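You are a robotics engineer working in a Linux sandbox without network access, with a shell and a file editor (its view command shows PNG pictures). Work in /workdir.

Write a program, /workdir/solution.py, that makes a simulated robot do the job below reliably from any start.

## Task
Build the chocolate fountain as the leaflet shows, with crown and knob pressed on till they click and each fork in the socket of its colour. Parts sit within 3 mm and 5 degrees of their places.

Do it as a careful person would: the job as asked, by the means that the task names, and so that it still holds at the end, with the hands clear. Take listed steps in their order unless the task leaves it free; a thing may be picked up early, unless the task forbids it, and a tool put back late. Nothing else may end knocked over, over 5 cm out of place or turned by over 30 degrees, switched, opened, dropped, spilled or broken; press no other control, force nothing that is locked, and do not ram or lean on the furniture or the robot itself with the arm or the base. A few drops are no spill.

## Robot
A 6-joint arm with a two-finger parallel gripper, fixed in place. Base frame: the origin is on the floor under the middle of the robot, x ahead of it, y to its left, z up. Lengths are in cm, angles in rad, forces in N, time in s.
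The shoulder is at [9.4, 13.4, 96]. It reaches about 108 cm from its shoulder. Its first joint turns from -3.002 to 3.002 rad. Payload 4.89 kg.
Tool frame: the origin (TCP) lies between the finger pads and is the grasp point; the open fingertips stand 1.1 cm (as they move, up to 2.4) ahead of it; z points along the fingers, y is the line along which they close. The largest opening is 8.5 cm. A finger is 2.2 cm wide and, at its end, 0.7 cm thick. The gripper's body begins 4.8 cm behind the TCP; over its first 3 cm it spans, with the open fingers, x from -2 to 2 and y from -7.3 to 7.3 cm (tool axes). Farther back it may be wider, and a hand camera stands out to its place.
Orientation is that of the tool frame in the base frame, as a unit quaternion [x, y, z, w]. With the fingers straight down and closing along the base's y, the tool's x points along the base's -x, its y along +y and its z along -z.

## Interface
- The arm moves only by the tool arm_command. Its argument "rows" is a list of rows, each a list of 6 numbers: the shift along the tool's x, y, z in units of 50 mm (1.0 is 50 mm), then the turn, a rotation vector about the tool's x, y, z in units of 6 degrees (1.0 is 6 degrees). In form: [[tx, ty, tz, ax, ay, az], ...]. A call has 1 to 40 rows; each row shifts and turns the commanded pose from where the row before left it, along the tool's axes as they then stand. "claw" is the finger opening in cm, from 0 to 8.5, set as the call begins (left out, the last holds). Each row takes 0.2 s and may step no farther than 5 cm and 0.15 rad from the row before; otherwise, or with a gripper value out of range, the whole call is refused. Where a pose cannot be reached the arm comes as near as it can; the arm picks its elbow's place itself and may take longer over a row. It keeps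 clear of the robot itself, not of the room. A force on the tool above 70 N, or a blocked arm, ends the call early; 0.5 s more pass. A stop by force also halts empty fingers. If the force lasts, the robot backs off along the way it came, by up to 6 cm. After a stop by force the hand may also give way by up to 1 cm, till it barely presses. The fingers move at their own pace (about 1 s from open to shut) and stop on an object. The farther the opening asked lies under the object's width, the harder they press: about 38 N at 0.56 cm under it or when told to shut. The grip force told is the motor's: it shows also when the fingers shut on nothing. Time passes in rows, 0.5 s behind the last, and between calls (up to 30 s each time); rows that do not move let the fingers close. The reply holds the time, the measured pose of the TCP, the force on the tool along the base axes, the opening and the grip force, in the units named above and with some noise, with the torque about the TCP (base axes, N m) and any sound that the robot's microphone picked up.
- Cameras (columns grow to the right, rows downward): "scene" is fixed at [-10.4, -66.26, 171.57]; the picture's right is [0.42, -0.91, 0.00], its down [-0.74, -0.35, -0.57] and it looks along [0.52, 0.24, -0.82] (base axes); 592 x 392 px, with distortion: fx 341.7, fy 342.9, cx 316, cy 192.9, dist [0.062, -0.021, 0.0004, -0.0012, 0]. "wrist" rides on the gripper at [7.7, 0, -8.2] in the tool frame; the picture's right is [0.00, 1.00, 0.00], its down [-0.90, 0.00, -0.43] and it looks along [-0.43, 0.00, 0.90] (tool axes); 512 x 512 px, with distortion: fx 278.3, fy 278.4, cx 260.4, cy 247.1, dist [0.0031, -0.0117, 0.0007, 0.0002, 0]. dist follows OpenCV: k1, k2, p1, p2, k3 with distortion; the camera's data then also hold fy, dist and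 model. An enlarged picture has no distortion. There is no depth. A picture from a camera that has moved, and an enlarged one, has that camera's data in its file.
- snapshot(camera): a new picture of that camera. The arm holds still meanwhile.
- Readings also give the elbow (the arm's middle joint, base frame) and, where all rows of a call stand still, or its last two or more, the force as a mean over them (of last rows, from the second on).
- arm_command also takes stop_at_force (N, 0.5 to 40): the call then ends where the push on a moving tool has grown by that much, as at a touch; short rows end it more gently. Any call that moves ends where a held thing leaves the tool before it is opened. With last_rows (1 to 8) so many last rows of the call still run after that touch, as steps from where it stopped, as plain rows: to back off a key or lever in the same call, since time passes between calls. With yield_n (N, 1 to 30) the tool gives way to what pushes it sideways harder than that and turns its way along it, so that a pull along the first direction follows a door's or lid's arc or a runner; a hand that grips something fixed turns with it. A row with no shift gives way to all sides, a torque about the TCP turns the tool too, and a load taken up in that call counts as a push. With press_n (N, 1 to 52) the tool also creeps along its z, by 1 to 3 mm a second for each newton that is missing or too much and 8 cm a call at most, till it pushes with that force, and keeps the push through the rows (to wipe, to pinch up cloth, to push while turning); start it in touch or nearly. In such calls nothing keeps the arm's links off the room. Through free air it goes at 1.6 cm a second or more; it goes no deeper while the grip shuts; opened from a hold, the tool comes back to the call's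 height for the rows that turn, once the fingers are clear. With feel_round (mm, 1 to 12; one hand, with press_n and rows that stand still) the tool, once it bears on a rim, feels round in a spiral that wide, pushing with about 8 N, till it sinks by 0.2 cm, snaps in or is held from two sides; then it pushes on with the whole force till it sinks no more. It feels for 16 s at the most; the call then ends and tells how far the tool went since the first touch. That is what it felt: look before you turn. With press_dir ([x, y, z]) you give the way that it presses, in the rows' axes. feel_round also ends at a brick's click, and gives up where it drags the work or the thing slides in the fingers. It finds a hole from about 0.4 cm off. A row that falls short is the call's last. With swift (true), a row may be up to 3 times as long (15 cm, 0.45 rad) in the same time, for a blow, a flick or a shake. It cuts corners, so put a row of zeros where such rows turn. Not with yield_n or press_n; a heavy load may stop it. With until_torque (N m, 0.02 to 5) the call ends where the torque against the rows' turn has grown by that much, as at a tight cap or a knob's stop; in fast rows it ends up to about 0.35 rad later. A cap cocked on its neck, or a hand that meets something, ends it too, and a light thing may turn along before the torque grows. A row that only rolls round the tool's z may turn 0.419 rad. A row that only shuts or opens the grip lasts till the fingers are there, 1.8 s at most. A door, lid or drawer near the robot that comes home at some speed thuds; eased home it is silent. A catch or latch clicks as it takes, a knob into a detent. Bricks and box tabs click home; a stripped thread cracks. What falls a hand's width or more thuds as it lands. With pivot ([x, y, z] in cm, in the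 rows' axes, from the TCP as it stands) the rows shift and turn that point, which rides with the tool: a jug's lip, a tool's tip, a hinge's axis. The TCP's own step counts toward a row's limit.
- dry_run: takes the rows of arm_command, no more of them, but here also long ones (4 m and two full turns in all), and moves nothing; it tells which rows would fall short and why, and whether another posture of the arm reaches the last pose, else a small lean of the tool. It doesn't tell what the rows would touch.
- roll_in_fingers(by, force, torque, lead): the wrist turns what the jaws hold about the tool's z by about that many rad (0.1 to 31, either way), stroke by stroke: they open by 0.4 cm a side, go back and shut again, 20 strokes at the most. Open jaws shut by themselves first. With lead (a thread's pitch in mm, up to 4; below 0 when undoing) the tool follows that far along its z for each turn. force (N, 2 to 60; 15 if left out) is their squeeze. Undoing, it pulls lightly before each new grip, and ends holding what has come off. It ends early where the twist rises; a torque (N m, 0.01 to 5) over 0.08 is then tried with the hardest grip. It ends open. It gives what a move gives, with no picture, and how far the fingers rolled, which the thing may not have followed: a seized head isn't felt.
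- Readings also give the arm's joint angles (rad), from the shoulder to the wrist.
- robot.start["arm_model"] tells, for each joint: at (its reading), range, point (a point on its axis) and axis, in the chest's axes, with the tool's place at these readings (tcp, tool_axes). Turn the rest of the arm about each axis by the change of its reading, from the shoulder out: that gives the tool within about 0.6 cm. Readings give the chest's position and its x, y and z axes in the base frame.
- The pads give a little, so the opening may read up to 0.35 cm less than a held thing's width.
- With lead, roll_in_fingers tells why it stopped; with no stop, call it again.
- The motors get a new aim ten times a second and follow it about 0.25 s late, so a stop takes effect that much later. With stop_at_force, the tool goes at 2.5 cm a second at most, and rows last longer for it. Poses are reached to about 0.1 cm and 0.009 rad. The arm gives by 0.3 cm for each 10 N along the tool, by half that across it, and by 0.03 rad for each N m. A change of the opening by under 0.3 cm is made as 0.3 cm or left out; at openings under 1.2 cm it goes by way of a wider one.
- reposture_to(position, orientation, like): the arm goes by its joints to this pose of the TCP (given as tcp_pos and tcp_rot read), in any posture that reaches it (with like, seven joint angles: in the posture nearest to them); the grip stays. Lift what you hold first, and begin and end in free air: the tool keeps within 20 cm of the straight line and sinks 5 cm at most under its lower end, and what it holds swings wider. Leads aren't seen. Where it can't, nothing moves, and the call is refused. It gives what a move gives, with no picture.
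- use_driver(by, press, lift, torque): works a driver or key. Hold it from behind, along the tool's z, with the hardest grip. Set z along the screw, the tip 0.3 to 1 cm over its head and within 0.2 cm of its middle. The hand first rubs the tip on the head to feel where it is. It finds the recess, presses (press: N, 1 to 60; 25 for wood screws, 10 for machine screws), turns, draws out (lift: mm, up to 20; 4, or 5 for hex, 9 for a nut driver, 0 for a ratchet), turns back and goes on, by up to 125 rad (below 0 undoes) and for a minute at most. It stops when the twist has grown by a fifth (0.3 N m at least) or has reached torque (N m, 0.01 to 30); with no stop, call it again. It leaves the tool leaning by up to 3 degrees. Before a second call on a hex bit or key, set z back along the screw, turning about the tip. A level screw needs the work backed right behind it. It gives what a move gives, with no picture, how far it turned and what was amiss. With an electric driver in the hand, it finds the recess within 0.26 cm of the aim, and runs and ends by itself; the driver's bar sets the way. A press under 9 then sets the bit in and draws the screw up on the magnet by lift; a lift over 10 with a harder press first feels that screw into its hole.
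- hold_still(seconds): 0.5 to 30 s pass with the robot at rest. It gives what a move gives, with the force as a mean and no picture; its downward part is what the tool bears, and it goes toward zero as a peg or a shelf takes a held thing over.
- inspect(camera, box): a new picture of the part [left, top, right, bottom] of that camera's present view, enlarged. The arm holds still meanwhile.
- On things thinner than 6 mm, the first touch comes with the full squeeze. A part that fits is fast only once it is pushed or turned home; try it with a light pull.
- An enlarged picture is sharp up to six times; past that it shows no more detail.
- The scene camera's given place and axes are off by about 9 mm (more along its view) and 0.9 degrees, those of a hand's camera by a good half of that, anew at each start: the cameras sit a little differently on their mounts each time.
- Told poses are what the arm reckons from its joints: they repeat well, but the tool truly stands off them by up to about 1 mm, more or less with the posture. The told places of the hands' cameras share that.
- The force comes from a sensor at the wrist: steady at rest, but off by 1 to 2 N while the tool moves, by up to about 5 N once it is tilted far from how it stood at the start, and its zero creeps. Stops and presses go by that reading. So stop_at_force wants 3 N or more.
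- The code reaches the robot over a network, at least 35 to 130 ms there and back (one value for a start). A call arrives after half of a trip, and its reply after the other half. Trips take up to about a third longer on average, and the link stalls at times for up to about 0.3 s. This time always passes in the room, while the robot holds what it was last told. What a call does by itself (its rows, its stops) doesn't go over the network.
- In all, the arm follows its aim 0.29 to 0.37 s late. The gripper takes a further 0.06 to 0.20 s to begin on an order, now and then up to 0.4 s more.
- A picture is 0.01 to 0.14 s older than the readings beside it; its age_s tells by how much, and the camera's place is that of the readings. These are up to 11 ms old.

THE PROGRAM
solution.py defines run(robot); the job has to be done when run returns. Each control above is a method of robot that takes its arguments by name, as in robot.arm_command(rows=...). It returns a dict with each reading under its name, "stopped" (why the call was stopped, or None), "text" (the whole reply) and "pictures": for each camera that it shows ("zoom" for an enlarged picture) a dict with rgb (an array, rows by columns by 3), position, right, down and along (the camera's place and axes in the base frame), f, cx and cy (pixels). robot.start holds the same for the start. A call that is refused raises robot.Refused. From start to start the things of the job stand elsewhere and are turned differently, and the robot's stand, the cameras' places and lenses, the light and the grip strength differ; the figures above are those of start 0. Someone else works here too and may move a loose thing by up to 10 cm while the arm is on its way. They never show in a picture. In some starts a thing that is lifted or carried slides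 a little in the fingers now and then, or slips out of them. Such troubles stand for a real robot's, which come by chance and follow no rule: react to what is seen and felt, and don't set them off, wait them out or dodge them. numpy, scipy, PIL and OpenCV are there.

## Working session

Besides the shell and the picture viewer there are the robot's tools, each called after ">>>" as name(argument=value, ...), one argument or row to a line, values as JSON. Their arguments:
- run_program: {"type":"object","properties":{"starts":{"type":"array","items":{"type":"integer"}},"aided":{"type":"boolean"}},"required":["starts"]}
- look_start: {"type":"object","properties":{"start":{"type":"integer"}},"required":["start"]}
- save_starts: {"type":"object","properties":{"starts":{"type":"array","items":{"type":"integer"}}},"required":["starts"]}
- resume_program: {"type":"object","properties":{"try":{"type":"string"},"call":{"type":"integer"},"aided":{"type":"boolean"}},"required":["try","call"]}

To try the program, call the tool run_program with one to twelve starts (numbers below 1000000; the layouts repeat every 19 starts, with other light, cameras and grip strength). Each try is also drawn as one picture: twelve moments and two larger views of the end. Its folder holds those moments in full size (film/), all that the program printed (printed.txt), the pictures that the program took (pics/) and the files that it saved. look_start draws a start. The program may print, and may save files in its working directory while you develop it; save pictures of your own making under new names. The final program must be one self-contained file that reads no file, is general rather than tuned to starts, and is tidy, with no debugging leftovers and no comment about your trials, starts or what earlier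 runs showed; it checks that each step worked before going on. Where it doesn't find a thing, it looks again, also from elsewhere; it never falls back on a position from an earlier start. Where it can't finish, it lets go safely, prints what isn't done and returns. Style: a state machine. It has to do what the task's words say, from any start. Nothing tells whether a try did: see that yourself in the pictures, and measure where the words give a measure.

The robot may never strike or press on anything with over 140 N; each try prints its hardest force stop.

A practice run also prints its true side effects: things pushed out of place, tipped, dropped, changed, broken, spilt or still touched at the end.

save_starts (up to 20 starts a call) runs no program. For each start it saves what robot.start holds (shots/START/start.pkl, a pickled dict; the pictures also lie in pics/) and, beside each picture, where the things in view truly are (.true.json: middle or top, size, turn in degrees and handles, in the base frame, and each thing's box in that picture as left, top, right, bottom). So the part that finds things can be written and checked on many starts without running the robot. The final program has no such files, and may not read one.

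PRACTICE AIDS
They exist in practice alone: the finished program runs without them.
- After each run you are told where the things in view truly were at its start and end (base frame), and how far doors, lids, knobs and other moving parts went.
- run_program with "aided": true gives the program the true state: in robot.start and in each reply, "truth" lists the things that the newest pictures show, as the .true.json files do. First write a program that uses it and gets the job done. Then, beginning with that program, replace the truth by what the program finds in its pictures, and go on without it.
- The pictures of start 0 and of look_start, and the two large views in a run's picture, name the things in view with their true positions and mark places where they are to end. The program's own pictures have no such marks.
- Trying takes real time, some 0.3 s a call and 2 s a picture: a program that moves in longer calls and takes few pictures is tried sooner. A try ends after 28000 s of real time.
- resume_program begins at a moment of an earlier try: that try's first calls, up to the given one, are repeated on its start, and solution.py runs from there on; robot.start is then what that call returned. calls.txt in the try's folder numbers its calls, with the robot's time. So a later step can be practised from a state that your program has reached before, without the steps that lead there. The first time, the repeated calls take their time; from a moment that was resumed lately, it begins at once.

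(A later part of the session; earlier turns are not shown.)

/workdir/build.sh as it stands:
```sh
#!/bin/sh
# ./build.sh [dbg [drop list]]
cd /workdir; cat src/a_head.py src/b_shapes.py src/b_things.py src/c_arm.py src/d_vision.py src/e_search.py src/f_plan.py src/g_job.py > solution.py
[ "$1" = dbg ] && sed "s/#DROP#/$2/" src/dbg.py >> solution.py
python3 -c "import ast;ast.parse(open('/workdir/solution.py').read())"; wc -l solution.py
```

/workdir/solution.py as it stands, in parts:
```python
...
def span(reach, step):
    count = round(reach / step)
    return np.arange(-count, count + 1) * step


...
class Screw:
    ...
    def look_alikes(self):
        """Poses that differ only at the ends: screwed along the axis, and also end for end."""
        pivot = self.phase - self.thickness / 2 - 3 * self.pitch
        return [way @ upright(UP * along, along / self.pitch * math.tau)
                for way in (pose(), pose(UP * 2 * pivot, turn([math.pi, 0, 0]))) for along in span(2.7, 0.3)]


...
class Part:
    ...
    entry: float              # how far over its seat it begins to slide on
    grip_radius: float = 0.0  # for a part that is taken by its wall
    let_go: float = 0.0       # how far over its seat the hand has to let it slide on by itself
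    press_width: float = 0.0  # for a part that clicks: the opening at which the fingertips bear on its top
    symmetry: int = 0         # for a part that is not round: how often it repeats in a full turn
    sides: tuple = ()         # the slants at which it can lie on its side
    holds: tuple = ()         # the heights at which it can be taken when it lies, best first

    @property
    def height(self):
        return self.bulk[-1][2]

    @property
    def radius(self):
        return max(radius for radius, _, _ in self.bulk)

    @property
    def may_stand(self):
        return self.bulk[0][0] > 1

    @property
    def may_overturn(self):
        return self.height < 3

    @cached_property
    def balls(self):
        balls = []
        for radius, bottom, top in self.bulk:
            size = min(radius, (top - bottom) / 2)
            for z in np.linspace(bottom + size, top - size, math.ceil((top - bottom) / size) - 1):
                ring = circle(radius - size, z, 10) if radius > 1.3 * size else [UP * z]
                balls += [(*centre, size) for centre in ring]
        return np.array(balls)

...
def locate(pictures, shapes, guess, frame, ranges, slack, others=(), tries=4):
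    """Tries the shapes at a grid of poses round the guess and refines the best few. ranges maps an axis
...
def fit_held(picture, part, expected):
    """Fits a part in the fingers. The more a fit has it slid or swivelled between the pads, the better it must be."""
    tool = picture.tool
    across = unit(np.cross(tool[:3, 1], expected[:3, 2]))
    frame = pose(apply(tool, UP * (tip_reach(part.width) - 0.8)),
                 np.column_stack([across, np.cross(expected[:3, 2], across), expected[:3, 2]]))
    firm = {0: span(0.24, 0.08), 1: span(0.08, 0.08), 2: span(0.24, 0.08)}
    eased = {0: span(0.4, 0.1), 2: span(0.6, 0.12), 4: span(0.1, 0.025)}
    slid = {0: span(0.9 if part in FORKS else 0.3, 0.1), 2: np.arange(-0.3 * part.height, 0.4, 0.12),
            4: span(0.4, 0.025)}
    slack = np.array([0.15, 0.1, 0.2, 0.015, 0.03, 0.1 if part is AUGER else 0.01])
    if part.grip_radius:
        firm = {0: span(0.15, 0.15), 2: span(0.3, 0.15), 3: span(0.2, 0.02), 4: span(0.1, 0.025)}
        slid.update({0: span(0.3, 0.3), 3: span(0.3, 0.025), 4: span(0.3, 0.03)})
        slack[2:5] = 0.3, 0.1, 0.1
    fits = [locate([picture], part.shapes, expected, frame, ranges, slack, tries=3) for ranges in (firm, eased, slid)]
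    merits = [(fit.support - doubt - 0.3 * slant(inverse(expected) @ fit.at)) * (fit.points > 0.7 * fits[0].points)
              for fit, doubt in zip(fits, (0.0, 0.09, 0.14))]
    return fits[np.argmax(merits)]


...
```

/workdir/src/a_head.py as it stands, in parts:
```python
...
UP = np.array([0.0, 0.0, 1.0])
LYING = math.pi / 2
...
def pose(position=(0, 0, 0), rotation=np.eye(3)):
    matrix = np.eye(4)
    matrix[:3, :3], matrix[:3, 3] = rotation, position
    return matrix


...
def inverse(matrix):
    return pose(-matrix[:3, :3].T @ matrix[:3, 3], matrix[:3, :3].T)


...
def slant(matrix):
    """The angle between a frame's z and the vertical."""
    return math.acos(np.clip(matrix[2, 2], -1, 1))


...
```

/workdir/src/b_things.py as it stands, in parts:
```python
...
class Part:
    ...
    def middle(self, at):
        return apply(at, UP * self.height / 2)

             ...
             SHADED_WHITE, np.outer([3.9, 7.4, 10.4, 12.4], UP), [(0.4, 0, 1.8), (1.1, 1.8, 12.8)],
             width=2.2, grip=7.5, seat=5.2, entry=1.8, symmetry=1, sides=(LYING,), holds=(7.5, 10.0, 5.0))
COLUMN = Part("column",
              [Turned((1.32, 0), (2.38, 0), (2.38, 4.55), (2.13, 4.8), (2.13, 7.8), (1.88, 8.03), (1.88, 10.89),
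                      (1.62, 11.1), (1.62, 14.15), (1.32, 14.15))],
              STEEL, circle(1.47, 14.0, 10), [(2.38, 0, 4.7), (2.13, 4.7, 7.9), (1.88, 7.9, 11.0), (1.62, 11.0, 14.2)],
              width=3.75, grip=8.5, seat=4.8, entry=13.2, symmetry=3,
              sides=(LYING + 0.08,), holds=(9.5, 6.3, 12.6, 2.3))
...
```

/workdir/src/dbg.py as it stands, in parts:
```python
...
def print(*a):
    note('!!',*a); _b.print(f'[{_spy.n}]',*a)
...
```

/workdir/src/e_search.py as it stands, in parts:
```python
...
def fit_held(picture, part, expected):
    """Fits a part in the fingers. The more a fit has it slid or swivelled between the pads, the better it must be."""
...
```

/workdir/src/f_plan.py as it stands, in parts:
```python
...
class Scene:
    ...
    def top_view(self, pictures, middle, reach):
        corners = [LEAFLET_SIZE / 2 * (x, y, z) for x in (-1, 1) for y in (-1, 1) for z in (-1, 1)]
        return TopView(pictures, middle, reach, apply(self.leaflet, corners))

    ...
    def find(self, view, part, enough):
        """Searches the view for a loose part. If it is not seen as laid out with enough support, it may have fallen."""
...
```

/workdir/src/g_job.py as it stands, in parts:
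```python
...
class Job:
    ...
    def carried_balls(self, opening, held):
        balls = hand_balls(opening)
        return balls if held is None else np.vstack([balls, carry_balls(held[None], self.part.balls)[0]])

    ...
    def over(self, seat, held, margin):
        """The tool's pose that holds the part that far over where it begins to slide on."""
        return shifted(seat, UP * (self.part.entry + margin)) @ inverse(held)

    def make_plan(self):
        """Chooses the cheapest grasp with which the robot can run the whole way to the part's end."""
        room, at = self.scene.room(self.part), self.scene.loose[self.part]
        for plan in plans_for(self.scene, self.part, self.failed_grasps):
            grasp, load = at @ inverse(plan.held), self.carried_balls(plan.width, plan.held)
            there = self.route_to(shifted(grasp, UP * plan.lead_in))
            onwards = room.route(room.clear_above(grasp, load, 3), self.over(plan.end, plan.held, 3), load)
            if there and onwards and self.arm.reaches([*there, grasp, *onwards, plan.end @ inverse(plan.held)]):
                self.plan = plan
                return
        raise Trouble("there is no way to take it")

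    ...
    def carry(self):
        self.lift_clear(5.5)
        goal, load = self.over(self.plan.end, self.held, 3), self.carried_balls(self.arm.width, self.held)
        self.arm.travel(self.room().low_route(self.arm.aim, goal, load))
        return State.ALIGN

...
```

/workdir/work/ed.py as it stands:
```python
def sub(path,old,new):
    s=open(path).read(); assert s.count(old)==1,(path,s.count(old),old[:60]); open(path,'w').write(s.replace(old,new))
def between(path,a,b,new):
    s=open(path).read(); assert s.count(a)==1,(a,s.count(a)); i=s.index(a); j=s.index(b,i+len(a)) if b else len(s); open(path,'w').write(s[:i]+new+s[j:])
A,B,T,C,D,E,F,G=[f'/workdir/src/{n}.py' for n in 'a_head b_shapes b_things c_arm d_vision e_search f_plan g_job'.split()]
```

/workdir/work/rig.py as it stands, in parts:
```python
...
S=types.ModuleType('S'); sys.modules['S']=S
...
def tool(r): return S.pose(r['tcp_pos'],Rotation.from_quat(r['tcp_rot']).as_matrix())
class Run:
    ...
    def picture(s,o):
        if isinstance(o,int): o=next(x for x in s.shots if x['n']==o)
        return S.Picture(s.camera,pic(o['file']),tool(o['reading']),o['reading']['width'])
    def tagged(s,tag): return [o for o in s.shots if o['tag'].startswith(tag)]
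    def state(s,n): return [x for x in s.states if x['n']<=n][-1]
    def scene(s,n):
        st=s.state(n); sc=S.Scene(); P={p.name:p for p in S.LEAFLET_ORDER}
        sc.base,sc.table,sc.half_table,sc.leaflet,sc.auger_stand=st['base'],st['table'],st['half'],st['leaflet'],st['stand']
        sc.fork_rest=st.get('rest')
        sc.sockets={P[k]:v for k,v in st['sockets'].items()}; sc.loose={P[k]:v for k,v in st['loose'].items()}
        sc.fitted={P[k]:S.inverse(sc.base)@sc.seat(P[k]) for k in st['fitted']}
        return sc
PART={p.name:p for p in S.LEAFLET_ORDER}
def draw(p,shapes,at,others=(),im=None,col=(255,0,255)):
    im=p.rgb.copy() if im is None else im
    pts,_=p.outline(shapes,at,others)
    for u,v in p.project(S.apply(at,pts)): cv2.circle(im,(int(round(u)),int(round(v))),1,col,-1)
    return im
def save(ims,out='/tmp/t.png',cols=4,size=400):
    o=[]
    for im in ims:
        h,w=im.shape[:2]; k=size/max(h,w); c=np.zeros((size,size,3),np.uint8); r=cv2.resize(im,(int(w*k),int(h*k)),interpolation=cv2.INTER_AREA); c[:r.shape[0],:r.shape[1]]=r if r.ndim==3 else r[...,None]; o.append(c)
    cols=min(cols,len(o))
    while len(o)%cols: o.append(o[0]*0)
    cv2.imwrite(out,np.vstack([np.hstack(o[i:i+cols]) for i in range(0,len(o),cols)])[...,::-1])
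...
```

```bash
cd /workdir && for s in 136 145; do awk '/TEST DROP/{f=1} f' runs/032_start$s/log.txt | grep -v "fallen.* 0.0 0" | grep "fallen auger\|examined" | cut -c1-110 | head -9; echo; done; awk '/APPROACH COLUMN/{f=1} /APPROACH LARGE/{f=0} f' runs/032_start127/log.txt | cut -c1-130 | grep -v "^.*] [A-Z]"
cat > /tmp/a.py <<'E'
import sys,time; sys.path.insert(0,'work')
from rig import *
ims=[]
R=Run('032_start127')
for o in [o for o in R.tagged('align column') if o['args'].get('box')][:3]:
    p=R.picture(o); ims.append(draw(p,S.COLUMN.shapes,p.tool@R.state(o['n']-1)['held']))
for s in (136,145):
    R=Run(f'032_start{s}'); ims.append(R.picture(R.tagged('search auger')[0]).rgb)
save(ims,cols=5,size=320)
E
python /tmp/a.py
```

```text
[123 219s]    search fallen auger 0.24 754 [15.45, -45.48, 76.72] 87.6 
[123 219s]    search fallen auger 0.21 751 [40.95, -49.6, 78.83] 83.1 
[123 219s]    search fallen auger 0.25 810 [42.31, -50.0, 81.09] 90.0 
[142 274s]    search fallen auger 0.25 406 [62.7, 1.25, 74.4] 96.6 
[142 274s]    search fallen auger 0.27 840 [41.22, -50.8, 78.69] 80.9 
[142 274s]    search fallen auger 0.29 700 [39.84, -51.76, 80.26] 82.2 
[161 327s]    search fallen auger 0.24 826 [69.28, -96.64, 75.63] 98.5 
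[161 327s]    search fallen auger 0.31 593 [34.88, -55.41, 78.12] 91.0 
[161 327s]    search fallen auger 0.24 1119 [44.01, -50.32, 81.11] 83.6 

[121 200s]    search fallen auger 0.26 614 [36.41, -39.67, 76.81] 86.7 
[121 200s]    search fallen auger 0.27 628 [42.82, -35.27, 78.36] 82.7 
[121 200s]    search fallen auger 0.26 930 [52.69, -45.96, 78.95] 84.2 
[140 255s]    search fallen auger 0.24 415 [69.13, 2.47, 76.14] 96.2 
[140 255s]    search fallen auger 0.29 1039 [42.45, -37.03, 76.6] 100.3 
[140 255s]    search fallen auger 0.24 762 [48.06, -45.25, 79.45] 73.0 
[159 307s]    search fallen auger 0.25 631 [4.21, -72.62, 73.91] 97.3 
[159 307s]    search fallen auger 0.24 721 [48.48, -38.48, 77.83] 87.0 
[159 307s]    search fallen auger 0.23 915 [51.09, -39.48, 79.76] 93.5 

[193 415s]    plan True 13.92 tilt 0 roll [-0.33, 0.56] spin 0
[196 424s]    look column 0.92 375 [20.68, -74.1, 81.1] 0.0 
[197 424s]    plan True 13.87 tilt 0 roll [-0.33, 0.46] spin 120
[200 428s]    look column 0.91 375 [20.66, -74.1, 81.1] 0.0 
[207 441s]    held column 0.39 277 [33.72, -51.16, 102.38] 0.8 
[207 441s]      moved [0.2, -0.31, 0.23]
[207 441s] !! column, align: it can't be made out in the fingers
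[212 447s]    held column 0.41 308 [33.78, -51.21, 102.63] 1.8 
[212 447s]      moved [0.15, -0.25, -0.19]
[212 447s] !! column, align: it can't be made out in the fingers
[217 454s]    held column 0.81 373 [33.54, -51.05, 99.0] 0.3 
[217 454s]      moved [-0.09, -0.17, -3.61]
[220 456s]    held column 0.81 374 [33.6, -50.77, 100.05] 0.6 
[220 456s]      moved [-0.02, 0.07, -0.27]
[225 472s]     stop stopped in row 18: the force on the tool changed by as much  [33.69, -50.71, 93.61] [0.5, 0.0, 0.8] 3.17 
[225 472s]    lowered True [-0.09, 0.0, -0.02] 3.17
[229 477s]    seated column 0.85 376 [33.55, -50.81, 85.98] 0.2 
[229 477s]      off [-0.11, 0.05, 0.08]
```

View /tmp/t.png

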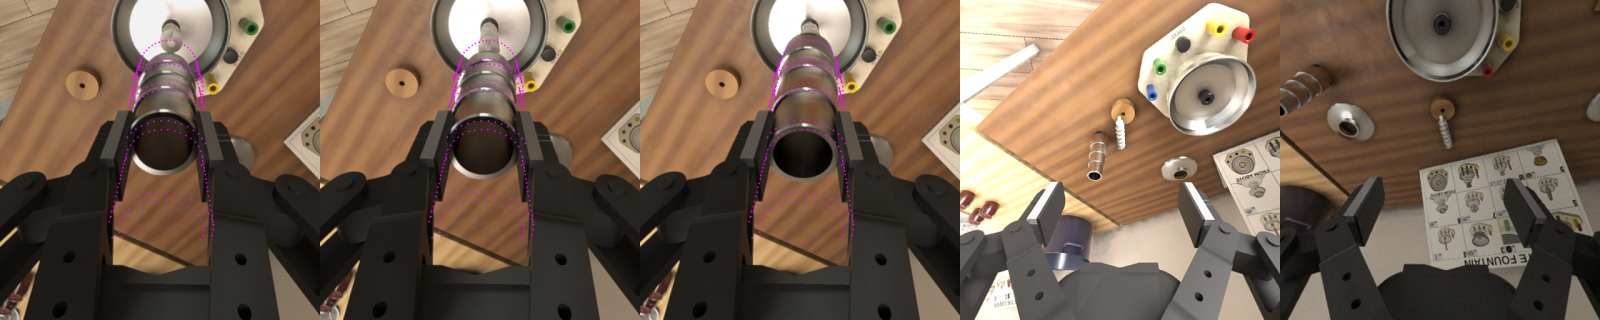

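```bash
cd /workdir && cat > /tmp/e.py <<'E'
import sys; sys.path.insert(0,'work')
from ed import *
sub(T,'''symmetry=1, sides=(LYING,), holds=(7.5, 10.0, 5.0))''','''symmetry=1, sides=(LYING, LYING + 0.3), holds=(7.5, 10.0, 5.0))''')
sub(G,'''    def make_plan(self):''','''    def carrying(self, end, held, opening):
        """The tool's goal over that end, and its load. Both leave room for a tall part to slide in the fingers."""
        slid = held @ pose(-UP * (0.0 if self.part.may_overturn else 2.5))
        load = np.vstack([self.carried_balls(opening, at) for at in (held, slid)])
        return self.over(end, slid, 3), np.unique(load, axis=0)

    def make_plan(self):''')
sub(G,'''            grasp, load = at @ inverse(plan.held), self.carried_balls(plan.width, plan.held)
''','''            grasp, (goal, load) = at @ inverse(plan.held), self.carrying(plan.end, plan.held, plan.width)
''')
sub(G,'''load, 3), self.over(plan.end, plan.held, 3), load)''','''load, 3), goal, load)''')
sub(G,'''        goal, load = self.over(self.plan.end, self.held, 3), self.carried_balls(self.arm.width, self.held)
''','''        goal, load = self.carrying(self.plan.end, self.held, self.arm.width)
''')
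E
python /tmp/e.py; cat > /tmp/a.py <<'E'
import sys,time; sys.path.insert(0,'work')
from rig import *
np.set_printoptions(precision=2,suppress=True,linewidth=200)
ims=[]
R=Run('032_start127'); part=S.COLUMN
for o in [o for o in R.tagged('align column') if o['args'].get('box')][:3]:
    p=R.picture(o); e=p.tool@R.state(o['n']-1)['held']
    for g in (e,e@S.pose(-S.UP*2.5)):
        m=S.fit_held(p,part,g); print(o['n'],round(m.support,2),m.points,part.middle(m.at)-part.middle(e),round(math.degrees(S.slant(m.at)),1))
    ims.append(draw(p,part.shapes,m.at))
for s,true in ((136,(28.1,-72,76.6)),(145,(59.1,-64.9,76.5))):
    R=Run(f'032_start{s}'); sh=R.tagged('search auger')[:3]; sc=R.scene(sh[0]['n']); ps=[R.picture(o) for o in sh]; part=S.AUGER
    last=part.middle(sc.loose.pop(part)); t=time.time(); m=sc.find(sc.top_view(ps,last,24),part,0.85)
    print(s,round(m.support,2),m.points,part.middle(m.at)-true,round(time.time()-t))
save(ims,cols=3,size=400)
E
python /tmp/a.py
```

```text
207 0.39 277 [ 0.2  -0.31  0.23] 0.8
207 0.78 367 [-0.27 -0.91 -3.69] 10.1
212 0.41 308 [ 0.15 -0.25 -0.19] 1.8
212 0.6 366 [-0.22 -1.1  -3.51] 11.0
217 0.81 373 [-0.09 -0.17 -3.61] 0.3
217 0.78 372 [-0.08 -0.12 -3.48] 0.5
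136 0.43 1119 [-0.56  2.63  0.67] 125
145 0.42 1111 [-2.61  2.98  1.06] 117
```

```bash
cd /workdir && cat > /tmp/e.py <<'E'
import sys; sys.path.insert(0,'work')
from ed import *
sub(T,'''    @cached_property
    def balls(self):''','''    @property
    def slide(self):
        """The pose that it takes, in its own frame, by sliding as far as a tall part may in the fingers."""
        return pose(-UP * (2.5 if self.height > 5 else 0.0))

    @cached_property
    def balls(self):''')
sub(G,'''        slid = held @ pose(-UP * (0.0 if self.part.may_overturn else 2.5))
''','''        slid = held @ self.part.slide
''')
sub(B,'span(2.7, 0.3)','span(4.2, 0.3)')
sub(E,'''    fits = [locate([picture], part.shapes, expected, frame, ranges, slack, tries=3) for ranges in (firm, eased, slid)]
''','''    fits = [locate([picture], part.shapes, guess, frame, ranges, slack, tries=3) for guess, ranges in
            ((expected, firm), (expected, eased), (expected, slid), (expected @ part.slide, slid))]
''')
sub(E,'''(0.0, 0.09, 0.14))]''','''(0.0, 0.09, 0.14, 0.17))]''')
E
python /tmp/e.py; cat > /tmp/a.py <<'E'
import sys,time; sys.path.insert(0,'work')
from rig import *
np.set_printoptions(precision=2,suppress=True,linewidth=200)
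n=0
for d in ['runs/032_start127']+sorted(glob.glob('runs/030_*'))[:8]:
    R=Run(d)
    for o in R.tagged('align'):
        part=PART[o['tag'][6:]]; st=R.state(o['n']-1)
        if part.height<5 or not o['args'].get('box') or o['n']-st['n']!=2: continue
        p=R.picture(o); e=p.tool@st['held']; m=S.fit_held(p,part,e); off=part.middle(m.at)-part.middle(e); n+=1
        if np.linalg.norm(off)>0.6 or m.support<0.6: print(d,o['n'],part.name,round(m.support,2),m.points,off,round(math.degrees(S.slant(m.at)),1))
print(n)
E
python /tmp/a.py; ./build.sh && awk 'length>120' solution.py; ./build.sh dbg; cp -r src old/src_033
```

```text
runs/032_start127 184 auger 0.57 281 [ 0.12  0.1  -0.05] 0.6
runs/032_start127 207 column 0.78 367 [-0.27 -0.91 -3.69] 10.1
runs/032_start127 212 column 0.41 308 [ 0.15 -0.25 -0.19] 1.8
runs/032_start127 217 column 0.81 373 [-0.09 -0.17 -3.61] 0.3
56
1846 solution.py
1925 solution.py
```

>>> run_program(
  starts=[146,147,148,149,150,151,152,153,154,155,156,157],
)

```text
start 146: the program ran to its end; ended at 623 s after 378 calls; force stops 0; side effects: none; picture: runs/033_start146/film.png
truly, at the start (base frame, cm): fountain base middle [35.8, -52.5, 77.5], turned 53.0 degrees; fountain basin middle [62.0, -44.8, 75.7], turned -54.0 degrees; auger middle [16.6, -58.3, 81.0], turned -113.0 degrees; fountain column middle [20.7, -74.1, 81.1], turned 85.0 degrees; large tier middle [40.0, -80.7, 75.2], turned -40.0 degrees; medium tier middle [83.1, -31.1, 75.2], turned -19.0 degrees; small tier middle [90.5, -18.4, 75.2], turned -27.0 degrees; green dipping fork middle [60.0, -21.8, 76.0], turned -162.0 degrees; red dipping fork middle [56.2, -23.0, 76.0], turned -162.0 degrees; blue dipping fork middle [52.4,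 -24.2, 76.0], turned -162.0 degrees; yellow dipping fork middle [48.5, -25.5, 76.0], turned -162.0 degrees; fountain crown middle [75.3, -11.5, 75.1], turned -143.0 degrees; speed knob middle [72.2, -17.3, 74.9], turned 55.0 degrees; fork rest middle [54.3, -23.8, 74.9], turned -162.0 degrees
truly, at the end (base frame, cm): fountain base middle [35.8, -52.5, 77.5], turned 53.0 degrees; fountain basin middle [33.7, -50.8, 80.2], turned -61.0 degrees; auger middle [33.6, -50.9, 85.6], turned 48.0 degrees; fountain column middle [33.6, -50.9, 85.9], turned 53.0 degrees; large tier middle [33.7, -51.0, 83.8], turned -37.0 degrees; medium tier middle [33.7, -51.0, 87.0], turned -66.0 degrees; small tier middle [33.7, -50.9, 90.0], turned -82.0 degrees; green dipping fork middle [44.8, -52.7, 81.7], turned -113.0 degrees; red dipping fork middle [33.5, -61.8, 81.7], turned 147.0 degrees; blue dipping fork middle [44.0, -47.7, 81.7], turned -81.0 degrees; yellow dipping fork middle [38.4, -61.0, 81.7], turned -113.0 degrees; fountain crown middle [33.6, -50.9, 93.3], turned 161.0 degrees; speed knob middle [42.0, -57.2, 76.9], turned 2.0 degrees; fork rest middle [54.2, -23.8, 74.9], turned -162.0 degrees
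[39] knob, grasp: it is not where it was seen
[378] The fountain is built.

start 147: the program ran to its end; ended at 712 s after 427 calls; force stops 0; side effects: none; picture: runs/033_start147/film.png
truly, at the start (base frame, cm): fountain base middle [41.3, -39.4, 77.5], turned -127.0 degrees; fountain basin middle [69.3, -32.1, 75.7], turned -146.0 degrees; auger middle [18.5, -44.1, 81.0], turned -167.0 degrees; fountain column middle [13.8, -55.7, 81.1], turned 73.0 degrees; large tier middle [33.6, -64.7, 75.2], turned 60.0 degrees; medium tier middle [77.6, -15.7, 75.2], turned 47.0 degrees; small tier middle [70.7, 3.8, 75.2], turned -153.0 degrees; green dipping fork middle [61.0, -17.6, 76.0], turned -156.0 degrees; red dipping fork middle [57.3, -19.3, 76.0], turned -156.0 degrees; blue dipping fork middle [53.7, -20.9, 76.0], turned -156.0 degrees; yellow dipping fork middle [49.9, -22.7, 76.0], turned -156.0 degrees; fountain crown middle [68.1, -6.7, 75.1], turned -128.0 degrees; speed knob middle [92.5, -18.7, 74.9], turned -76.0 degrees; fork rest middle [55.5, -20.3, 74.9], turned -156.0 degrees
truly, at the end (base frame, cm): fountain base middle [41.3, -39.4, 77.5], turned -127.0 degrees; fountain basin middle [43.5, -41.0, 80.2], turned -173.0 degrees; auger middle [43.5, -41.0, 85.6], turned -177.0 degrees; fountain column middle [43.5, -41.1, 85.9], turned 108.0 degrees; large tier middle [43.4, -41.0, 83.8], turned 83.0 degrees; medium tier middle [43.5, -41.0, 87.0], turned 9.0 degrees; small tier middle [43.5, -41.1, 90.0], turned 152.0 degrees; green dipping fork middle [32.3, -39.2, 81.7], turned -11.0 degrees; red dipping fork middle [43.7, -30.1, 81.7], turned -22.0 degrees; blue dipping fork middle [33.1, -44.2, 81.7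], turned 148.0 degrees; yellow dipping fork middle [38.6, -30.8, 81.7], turned -34.0 degrees; fountain crown middle [43.5, -41.1, 93.3], turned -165.0 degrees; speed knob middle [35.1, -34.7, 76.9], turned -143.0 degrees
[128] column, carry: it slipped out of the fingers
[238] small tier, carry: it slipped out of the fingers
[427] The fountain is built.

start 148: the program ran to its end; ended at 579 s after 344 calls; force stops 0; side effects: none; picture: runs/033_start148/film.png
truly, at the start (base frame, cm): fountain base middle [47.5, -44.9, 77.5], turned -2.0 degrees; fountain basin middle [73.2, -32.4, 75.7], turned -134.0 degrees; auger middle [29.0, -62.9, 81.0], turned -136.0 degrees; fountain column middle [18.2, -58.0, 81.1], turned 127.0 degrees; large tier middle [36.9, -74.6, 75.2], turned 147.0 degrees; medium tier middle [88.6, -23.8, 75.2], turned 146.0 degrees; small tier middle [98.7, -32.3, 75.2], turned 21.0 degrees; green dipping fork middle [63.5, -15.3, 76.0], turned -119.0 degrees; red dipping fork middle [61.5, -18.8, 76.0], turned -119.0 degrees; blue dipping fork middle [59.6, -22.2, 76.0], turned -119.0 degrees; yellow dipping fork middle [57.6, -25.8, 76.0], turned -119.0 degrees; fountain crown middle [71.5, -10.6, 75.1], turned -148.0 degrees; speed knob middle [91.9, -12.7, 74.9], turned 86.0 degrees; auger stand middle [29.0, -62.9, 75.2], turned -136.0 degrees; fork rest middle [60.7, -20.7, 74.9], turned -119.0 degrees
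truly, at the end (base frame, cm): fountain base middle [47.5, -44.9, 77.5], turned -2.0 degrees; fountain basin middle [47.7, -42.2, 80.2], turned -157.0 degrees; auger middle [47.7, -42.2, 85.6], turned 0.0 degrees; fountain column middle [47.6, -42.2, 85.9], turned 115.0 degrees; large tier middle [47.7, -42.2, 83.8], turned 165.0 degrees; medium tier middle [47.7, -42.2, 87.0], turned 114.0 degrees; small tier middle [47.7, -42.2, 90.0], turned -10.0 degrees; green dipping fork middle [52.4, -52.4, 81.7], turned 173.0 degrees; red dipping fork middle [38.5, -48.3, 81.7], turned 112.0 degrees; blue dipping fork middle [56.2, -48.9, 81.7], turned -77.0 degrees; yellow dipping fork middle [42.0, -52.0, 81.7], turned 172.0 degrees; fountain crown middle [47.6, -42.2, 93.3], turned 140.0 degrees; speed knob middle [47.2, -52.7, 76.9], turned 62.0 degrees
[344] The fountain is built.

start 149: the program ran to its end; ended at 588 s after 350 calls; force stops 0; side effects: none; picture: runs/033_start149/film.png
truly, at the start (base frame, cm): fountain base middle [55.0, -59.2, 77.5], turned 34.0 degrees; fountain basin middle [74.0, -39.0, 75.7], turned -136.0 degrees; auger middle [33.5, -51.8, 81.0], turned -97.0 degrees; fountain column middle [19.3, -64.9, 81.1], turned 80.0 degrees; large tier middle [48.4, -84.4, 75.2], turned -22.0 degrees; medium tier middle [100.7, -39.7, 75.2], turned 169.0 degrees; small tier middle [73.0, -13.1, 75.2], turned 151.0 degrees; green dipping fork middle [63.8, -19.3, 76.0], turned -128.0 degrees; red dipping fork middle [61.3, -22.4, 76.0], turned -128.0 degrees; blue dipping fork middle [58.8, -25.6, 76.0], turned -128.0 degrees; yellow dipping fork middle [56.3, -28.8, 76.0], turned -128.0 degrees; fountain crown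 middle [88.6, -14.3, 75.1], turned -43.0 degrees; speed knob middle [41.9, -34.8, 74.9], turned -173.0 degrees; fork rest middle [60.2, -24.2, 74.9], turned -128.0 degrees
truly, at the end (base frame, cm): fountain base middle [55.0, -59.2, 77.5], turned 34.0 degrees; fountain basin middle [53.5, -56.9, 80.2], turned -165.0 degrees; auger middle [53.5, -57.0, 85.6], turned 32.0 degrees; fountain column middle [53.5, -57.0, 85.9], turned 153.0 degrees; large tier middle [53.5, -57.0, 83.8], turned -8.0 degrees; medium tier middle [53.6, -57.0, 87.0], turned 131.0 degrees; small tier middle [53.6, -57.0, 90.0], turned 116.0 degrees; green dipping fork middle [63.4, -62.3, 81.7], turned 140.0 degrees; red dipping fork middle [49.7, -67.2, 81.7], turned 129.0 degrees; blue dipping fork middle [64.3, -57.5, 81.7], turned -50.0 degrees; yellow dipping fork middle [54.7, -68.1, 81.7], turned 118.0 degrees; fountain crown middle [53.5, -57.0, 93.3], turned -81.0 degrees; speed knob middle [59.3, -65.7, 76.9], turned 141.0 degrees; auger stand middle [33.5, -51.8, 75.2], turned -97.0 degrees
[350] The fountain is built.

start 150: the program ran to its end; ended at 845 s after 472 calls; force stops 0; side effects: none; picture: runs/033_start150/film.png
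truly, at the start (base frame, cm): fountain base middle [54.8, -51.1, 77.5], turned 11.0 degrees; fountain basin middle [79.8, -34.4, 75.7], turned -134.0 degrees; auger middle [29.8, -62.5, 81.0], turned -146.0 degrees; fountain column middle [24.4, -68.4, 81.1], turned -105.0 degrees; large tier middle [40.9, -76.7, 75.2], turned 106.0 degrees; medium tier middle [93.9, -14.9, 75.2], turned -37.0 degrees; small tier middle [79.0, -7.9, 75.2], turned 114.0 degrees; green dipping fork middle [67.4, -13.4, 76.0], turned -135.0 degrees; red dipping fork middle [64.6, -16.3, 76.0], turned -135.0 degrees; blue dipping fork middle [61.8, -19.1, 76.0], turned -135.0 degrees; yellow dipping fork middle [58.9, -22.1, 76.0], turned -135.0 degrees; fountain crown middle [103.4, -34.9, 75.1], turned 172.0 degrees; speed knob middle [83.9, -0.9, 74.9], turned -127.0 degrees; auger stand middle [29.8, -62.5, 75.2], turned -146.0 degrees
truly, at the end (base frame, cm): fountain base middle [54.8, -51.1, 77.5], turned 11.0 degrees; fountain basin middle [54.3, -48.4, 80.2], turned -153.0 degrees; auger middle [54.3, -48.5, 85.6], turned -9.0 degrees; fountain column middle [54.2, -48.5, 85.9], turned -106.0 degrees; large tier middle [54.3, -48.5, 83.8], turned 121.0 degrees; medium tier middle [54.3, -48.6, 87.0], turned -76.0 degrees; small tier middle [54.3, -48.5, 90.0], turned 76.0 degrees; green dipping fork middle [61.3, -57.3, 81.7], turned 147.0 degrees; red dipping fork middle [46.9, -56.5, 81.7], turned 128.0 degrees; blue dipping fork middle [64.2, -52.9, 81.7], turned -53.0 degrees; yellow dipping fork middle [51.2, -59.3, 81.7], turned 158.0 degrees; fountain crown middle [54.2, -48.5, 93.3], turned 147.0 degrees; speed knob middle [56.4, -58.7, 76.9], turned -158.0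 degrees
[44] knob, carry: it slipped out of the fingers
[239] large tier, verify: it is not seen on its seat
[472] The fountain is built.

start 151: the program ran to its end; ended at 638 s after 381 calls; force stops 0; side effects: none; picture: runs/033_start151/film.png
truly, at the start (base frame, cm): fountain base middle [47.5, -48.1, 77.5], turned -140.0 degrees; fountain basin middle [68.8, -36.0, 75.7], turned -125.0 degrees; auger middle [22.2, -44.0, 81.0], turned -131.0 degrees; fountain column middle [11.4, -72.7, 81.1], turned 71.0 degrees; large tier middle [35.9, -66.6, 75.2], turned -110.0 degrees; medium tier middle [75.4, -9.2, 75.2], turned -115.0 degrees; small tier middle [92.4, -17.3, 75.2], turned -70.0 degrees; green dipping fork middle [63.4, -12.5, 76.0], turned -137.0 degrees; red dipping fork middle [60.5, -15.2, 76.0], turned -137.0 degrees; blue dipping fork middle [57.6, -17.9, 76.0], turned -137.0 degrees; yellow dipping fork middle [54.6, -20.8, 76.0], turned -137.0 degrees; fountain crown middle [65.2, -3.8, 75.1], turned -112.0 degrees; speed knob middle [46.4, -27.3, 74.9], turned -166.0 degrees; fork rest middle [59.1, -16.8, 74.9], turned -137.0 degrees
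truly, at the end (base frame, cm): fountain base middle [47.5, -48.1, 77.5], turned -140.0 degrees; fountain basin middle [49.2, -50.1, 80.2], turned -145.0 degrees; auger middle [49.2, -50.2, 85.6], turned -149.0 degrees; fountain column middle [49.2, -50.3, 85.9], turned 107.0 degrees; large tier middle [49.3, -50.3, 83.8], turned -90.0 degrees; medium tier middle [49.3, -50.3, 87.0], turned -154.0 degrees; small tier middle [49.3, -50.3, 90.0], turned -116.0 degrees; green dipping fork middle [38.8, -45.8, 81.7], turned 75.0 degrees; red dipping fork middle [51.9, -39.7, 81.7], turned -35.0 degrees; blue dipping fork middle [38.3, -50.9, 81.7], turned 125.0 degrees; yellow dipping fork middle [46.8, -39.1, 81.7], turned -24.0 degrees; fountain crown middle [49.2, -50.3, 93.3], turned 172.0 degrees; speed knob middle [42.5, -42.2, 76.9], turned 144.0 degrees
[198] small tier, carry: it slipped out of the fingers
[381] The fountain is built.

start 152: the program ran to its end; ended at 681 s after 419 calls; force stops 0; side effects: none; picture: runs/033_start152/film.png
truly, at the start (base frame, cm): fountain base middle [48.3, -46.9, 77.5], turned 46.0 degrees; fountain basin middle [71.4, -37.4, 75.7], turned -136.0 degrees; auger middle [32.6, -62.2, 81.0], turned -110.0 degrees; fountain column middle [25.1, -51.2, 81.1], turned -26.0 degrees; large tier middle [25.1, -76.8, 75.2], turned 97.0 degrees; medium tier middle [80.1, -24.2, 75.2], turned 143.0 degrees; small tier middle [90.4, -17.3, 75.2], turned -31.0 degrees; green dipping fork middle [60.3, -12.3, 76.0], turned -114.0 degrees; red dipping fork middle [58.6, -16.0, 76.0], turned -114.0 degrees; blue dipping fork middle [57.0, -19.6, 76.0], turned -114.0 degrees; yellow dipping fork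 middle [55.3, -23.4, 76.0], turned -114.0 degrees; fountain crown middle [75.5, -13.3, 75.1], turned -142.0 degrees; speed knob middle [34.3, -32.7, 74.9], turned -149.0 degrees; fork rest middle [57.9, -18.0, 74.9], turned -114.0 degrees
truly, at the end (base frame, cm): fountain base middle [48.3, -46.9, 77.5], turned 46.0 degrees; fountain basin middle [46.4, -45.0, 80.2], turned -160.0 degrees; auger middle [46.4, -45.1, 85.6], turned 46.0 degrees; fountain column middle [46.4, -45.1, 85.9], turned 47.0 degrees; large tier middle [46.4, -45.1, 83.8], turned 122.0 degrees; medium tier middle [46.5, -45.2, 87.0], turned 111.0 degrees; small tier middle [46.4, -45.2, 90.0], turned -75.0 degrees; green dipping fork middle [57.2, -48.2, 81.7], turned -178.0 degrees; red dipping fork middle [44.8, -55.9, 81.7], turned 151.0 degrees; blue dipping fork middle [57.1, -43.1, 81.7], turned -88.0 degrees; yellow dipping fork middle [50.0, -55.8, 81.7], turned 151.0 degrees; fountain crown middle [46.4, -45.1, 93.3], turned 176.0 degrees; speed knob middle [53.9, -52.4, 76.9], turned -173.0 degrees
[71] basin, grasp: it is not where it was seen
[206] medium tier, carry: it slipped out of the fingers
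[419] The fountain is built.

start 153: the program ran to its end; ended at 622 s after 376 calls; force stops 0; side effects: none; picture: runs/033_start153/film.png
truly, at the start (base frame, cm): fountain base middle [50.0, -42.8, 77.5], turned 135.0 degrees; fountain basin middle [70.3, -30.1, 75.7], turned -146.0 degrees; auger middle [35.4, -52.6, 81.0], turned -118.0 degrees; fountain column middle [33.3, -37.4, 81.1], turned 40.0 degrees; large tier middle [40.9, -71.8, 75.2], turned 33.0 degrees; medium tier middle [89.8, -26.2, 75.2], turned 46.0 degrees; small tier middle [62.9, -7.7, 75.2], turned -120.0 degrees; green dipping fork middle [50.5, -14.7, 76.0], turned -136.0 degrees; red dipping fork middle [47.6, -17.5, 76.0], turned -136.0 degrees; blue dipping fork middle [44.7, -20.3, 76.0], turned -136.0 degrees; yellow dipping fork middle [41.8, -23.2, 76.0], turned -136.0 degrees; fountain crown middle [78.7, 0.3, 75.1], turned -165.0 degrees; speed knob middle [69.3, 3.3, 74.9], turned -68.0 degrees; fork rest middle [46.3, -19.1, 74.9], turned -136.0 degrees; leaflet middle [74.3, -56.1, 87.3], turned -136.0 degrees; auger stand middle [35.4, -52.6, 75.2], turned -118.0 degrees
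truly, at the end (base frame, cm): fountain base middle [50.0, -42.8, 77.5], turned 135.0 degrees; fountain basin middle [48.1, -44.7, 80.2], turned -162.0 degrees; auger middle [48.1, -44.8, 85.6], turned 129.0 degrees; fountain column middle [48.1, -44.8, 85.9], turned 16.0 degrees; large tier middle [48.1, -44.8, 83.8], turned 46.0 degrees; medium tier middle [48.1, -44.8, 87.0], turned 20.0 degrees; small tier middle [48.1, -44.8, 90.0], turned -156.0 degrees; green dipping fork middle [51.7, -34.0, 81.7], turned -59.0 degrees; red dipping fork middle [58.9, -46.4, 81.7], turned -57.0 degrees; blue dipping fork middle [46.5, -34.0, 81.7], turned -51.0 degrees; yellow dipping fork middle [59.0, -41.4, 81.7], turned -47.0 degrees; fountain crown middle [48.1, -44.8, 93.3], turned 168.0 degrees; speed knob middle [55.6, -37.4, 76.9], turned -143.0 degrees; auger stand middle [35.4, -52.6, 75.2], turned -118.0 degrees
[212] crown, approach: it is not where it was seen
[376] The fountain is built.

start 154: the program ran to its end; ended at 598 s after 346 calls; force stops 0; side effects: none; picture: runs/033_start154/film.png
truly, at the start (base frame, cm): fountain base middle [54.2, -41.9, 77.5], turned -30.0 degrees; fountain basin middle [72.4, -28.2, 75.7], turned -133.0 degrees; auger middle [32.7, -46.2, 81.0], turned -114.0 degrees; fountain column middle [24.5, -57.3, 81.1], turned 165.0 degrees; large tier middle [43.1, -62.3, 75.2], turned -139.0 degrees; medium tier middle [88.0, -20.3, 75.2], turned -155.0 degrees; small tier middle [96.8, -3.2, 75.2], turned 112.0 degrees; green dipping fork middle [68.9, -9.7, 76.0], turned -133.0 degrees; red dipping fork middle [66.2, -12.6, 76.0], turned -133.0 degrees; blue dipping fork middle [63.5,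 -15.5, 76.0], turned -133.0 degrees; yellow dipping fork middle [60.6, -18.6, 76.0], turned -133.0 degrees; fountain crown middle [93.4, 8.4, 75.1], turned 50.0 degrees; speed knob middle [45.7, -21.6, 74.9], turned 70.0 degrees; fork rest middle [64.9, -14.3, 74.9], turned -133.0 degrees
truly, at the end (base frame, cm): fountain base middle [54.2, -41.9, 77.5], turned -30.0 degrees; fountain basin middle [55.6, -39.5, 80.2], turned -144.0 degrees; auger middle [55.5, -39.5, 85.6], turned -41.0 degrees; fountain column middle [55.5, -39.6, 85.9], turned -149.0 degrees; large tier middle [55.5, -39.6, 83.8], turned -121.0 degrees; medium tier middle [55.6, -39.7, 87.0], turned 176.0 degrees; small tier middle [55.5, -39.7, 90.0], turned 72.0 degrees; green dipping fork middle [55.0, -50.9, 81.7], turned 167.0 degrees; red dipping fork middle [44.6, -40.8, 81.7], turned 96.0 degrees; blue dipping fork middle [60.0, -49.4, 81.7], turned 166.0 degrees; yellow dipping fork middle [46.0, -45.8, 81.7], turned 155.0 degrees; fountain crown middle [55.5, -39.6, 93.3], turned 1.0 degrees; speed knob middle [50.3, -48.7, 76.9], turned 51.0 degrees; auger stand middle [32.7, -46.2, 75.2], turned -114.0 degrees
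[346] The fountain is built.

start 155: the program ran to its end; ended at 942 s after 555 calls; force stops 0; side effects: none; picture: runs/033_start155/film.png
truly, at the start (base frame, cm): fountain base middle [41.3, -55.8, 77.5], turned -135.0 degrees; fountain basin middle [69.1, -46.5, 75.7], turned -113.0 degrees; auger middle [27.8, -66.3, 81.0], turned -99.0 degrees; fountain column middle [23.1, -76.0, 81.1], turned -39.0 degrees; large tier middle [50.0, -84.5, 75.2], turned 167.0 degrees; medium tier middle [83.0, -33.5, 75.2], turned -90.0 degrees; small tier middle [97.9, -24.2, 75.2], turned 2.0 degrees; green dipping fork middle [58.3, -26.5, 76.0], turned -156.0 degrees; red dipping fork middle [54.6, -28.1, 76.0], turned -156.0 degrees; blue dipping fork middle [51.0, -29.8, 76.0], turned -156.0 degrees; yellow dipping fork middle [47.2, -31.5, 76.0], turned -156.0 degrees; fountain crown middle [67.9, -10.5, 75.1], turned 4.0 degrees; speed knob middle [80.4, -7.8, 74.9], turned 146.0 degrees; fork rest middle [52.8, -29.2, 74.9], turned -156.0 degrees
truly, at the end (base frame, cm): fountain base middle [41.3, -55.8, 77.5], turned -135.0 degrees; fountain basin middle [43.3, -57.7, 80.2], turned -137.0 degrees; auger middle [43.2, -57.7, 85.6], turned -152.0 degrees; fountain column middle [43.3, -57.7, 85.9], turned -21.0 degrees; large tier middle [43.3, -57.6, 83.8], turned 154.0 degrees; medium tier middle [43.3, -57.6, 87.0], turned -142.0 degrees; small tier middle [43.3, -57.6, 90.0], turned -34.0 degrees; green dipping fork middle [32.5, -54.3, 81.7], turned 40.0 degrees; red dipping fork middle [45.0, -47.0, 81.7], turned -39.0 degrees; blue dipping fork middle [32.5, -59.4, 81.7], turned 143.0 degrees; yellow dipping fork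 middle [39.9, -47.0, 81.7], turned -20.0 degrees; fountain crown middle [43.3, -57.7, 93.3], turned -41.0 degrees; speed knob middle [35.8, -50.3, 76.9], turned 72.0 degrees; fork rest middle [52.7, -29.2, 74.9], turned -156.0 degrees
[178] medium tier, carry: it slipped out of the fingers
[215] medium tier, carry: it slipped out of the fingers
[252] medium tier, carry: it slipped out of the fingers
[297] medium tier, fit: it slipped out of the fingers
[300] medium tier, align: the fingers have lost it
[325] small tier, carry: it slipped out of the fingers
[363] small tier, carry: it slipped out of the fingers
[555] The fountain is built.

start 156: the program ran to its end; ended at 5126 s after 2824 calls; force stops 0; side effects: none; picture: runs/033_start156/film.png
truly, at the start (base frame, cm): fountain base middle [36.4, -58.6, 77.5], turned 138.0 degrees; fountain basin middle [67.2, -45.6, 75.7], turned -133.0 degrees; auger middle [25.4, -71.4, 81.0], turned -108.0 degrees; fountain column middle [13.3, -87.7, 81.1], turned 10.0 degrees; large tier middle [34.4, -86.8, 75.2], turned 76.0 degrees; medium tier middle [85.2, -17.2, 75.2], turned 4.0 degrees; small tier middle [60.5, -20.9, 75.2], turned -81.0 degrees; green dipping fork middle [54.3, -33.8, 76.0], turned -125.0 degrees; red dipping fork middle [52.0, -37.1, 76.0], turned -125.0 degrees; blue dipping fork middle [49.7, -40.4, 76.0], turned -125.0 degrees; yellow dipping fork middle [47.3, -43.7, 76.0], turned -125.0 degrees; fountain crown middle [78.8, -38.7, 75.1], turned 50.0 degrees; speed knob middle [94.8, -51.7, 74.9], turned -169.0 degrees
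truly, at the end (base frame, cm): fountain base middle [36.4, -58.6, 77.5], turned 138.0 degrees; fountain basin middle [34.6, -60.6, 80.2], turned -147.0 degrees; auger middle [34.5, -60.6, 85.6], turned 139.0 degrees; fountain column middle [34.6, -60.7, 85.9], turned 20.0 degrees; large tier middle [34.6, -60.6, 83.8], turned 82.0 degrees; medium tier middle [34.6, -60.7, 87.0], turned -45.0 degrees; small tier middle [34.6, -60.7, 90.0], turned -123.0 degrees; green dipping fork middle [37.4, -49.6, 81.7], turned -45.0 degrees; red dipping fork middle [45.4, -61.8, 81.7], turned -97.0 degrees; blue dipping fork middle [32.4, -49.9, 81.7], turned -6.0 degrees; yellow dipping fork middle [45.2, -56.7, 81.7], turned -98.0 degrees; fountain crown middle [34.6, -60.7, 93.3], turned 17.0 degrees; speed knob middle [41.6, -52.9, 76.9], turned -171.0 degrees; fork rest middle [50.9, -39.0, 74.9], turned -125.0 degrees
[44] knob, carry: it slipped out of the fingers
[251] knob, fit: it does not go down onto its seat
[265] knob, fit: it does not go down onto its seat
[282] knob, fit: it does not go down onto its seat
[609] knob, fit: it does not go down onto its seat
[623] knob, fit: it does not go down onto its seat
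[637] knob, fit: it does not go down onto its seat
[1543] knob, set_down: it slipped out of the fingers
[2481] knob, set_down: it slipped out of the fingers
[2824] The fountain is built.

start 157: the program ran to its end; ended at 1125 s after 589 calls; force stops 0; side effects: none; picture: runs/033_start157/film.png
truly, at the start (base frame, cm): fountain base middle [47.4, -39.4, 77.5], turned 122.0 degrees; fountain basin middle [70.8, -30.3, 75.7], turned 42.0 degrees; auger middle [28.8, -54.5, 81.0], turned -154.0 degrees; fountain column middle [18.7, -45.1, 81.1], turned 77.0 degrees; large tier middle [36.8, -66.7, 75.2], turned 5.0 degrees; medium tier middle [93.3, -19.0, 75.2], turned -35.0 degrees; small tier middle [68.3, -0.3, 75.2], turned -38.0 degrees; green dipping fork middle [63.1, -10.5, 76.0], turned -135.0 degrees; red dipping fork middle [60.2, -13.3, 76.0], turned -135.0 degrees; blue dipping fork middle [57.3, -16.1, 76.0], turned -135.0 degrees; yellow dipping fork middle [54.4, -19.0, 76.0], turned -135.0 degrees; fountain crown middle [79.5, -6.9, 75.1], turned -180.0 degrees; speed knob middle [102.0, -11.8, 74.9], turned -155.0 degrees; fork rest middle [58.9, -14.9, 74.9], turned -135.0 degrees
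truly, at the end (base frame, cm): fountain base middle [47.4, -39.4, 77.5], turned 122.0 degrees; fountain basin middle [45.2, -40.9, 80.2], turned 14.0 degrees; auger middle [45.2, -40.9, 85.6], turned 110.0 degrees; fountain column middle [45.0, -40.8, 85.9], turned -116.0 degrees; large tier middle [50.4, -44.9, 83.1], turned 58.0 degrees; medium tier middle [93.3, -19.0, 75.2], turned -35.0 degrees; small tier middle [68.3, -0.3, 75.2], turned -38.0 degrees; green dipping fork middle [63.1, -10.5, 76.0], turned -135.0 degrees; red dipping fork middle [60.2, -13.3, 76.0], turned -135.0 degrees; blue dipping fork middle [57.3, -16.1, 76.0], turned -135.0 degrees; yellow dipping fork middle [54.4, -19.0, 76.0], turned -135.0 degrees; fountain crown middle [79.5, -6.9, 75.1], turned -180.0 degrees; speed knob middle [54.0, -35.3, 76.9], turned -163.0 degrees
[126] column, carry: it slipped out of the fingers
[164] column, carry: it slipped out of the fingers
[229] large tier, carry: it slipped out of the fingers
[254] large tier, examine: it is not where it was seen
[287] large tier, examine: it is not where it was seen
[320] large tier, examine: it is not where it was seen
[353] large tier, examine: it is not where it was seen
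[386] large tier, examine: it is not where it was seen
[419] large tier, examine: it is not where it was seen
[452] large tier, examine: it is not where it was seen
[485] large tier, examine: it is not where it was seen
[518] large tier, examine: it is not where it was seen
[551] large tier, examine: it is not where it was seen
[584] large tier, examine: it is not where it was seen
[589] Not done: large tier, medium tier, small tier, crown, blue fork, green fork, yellow fork, red fork.
```

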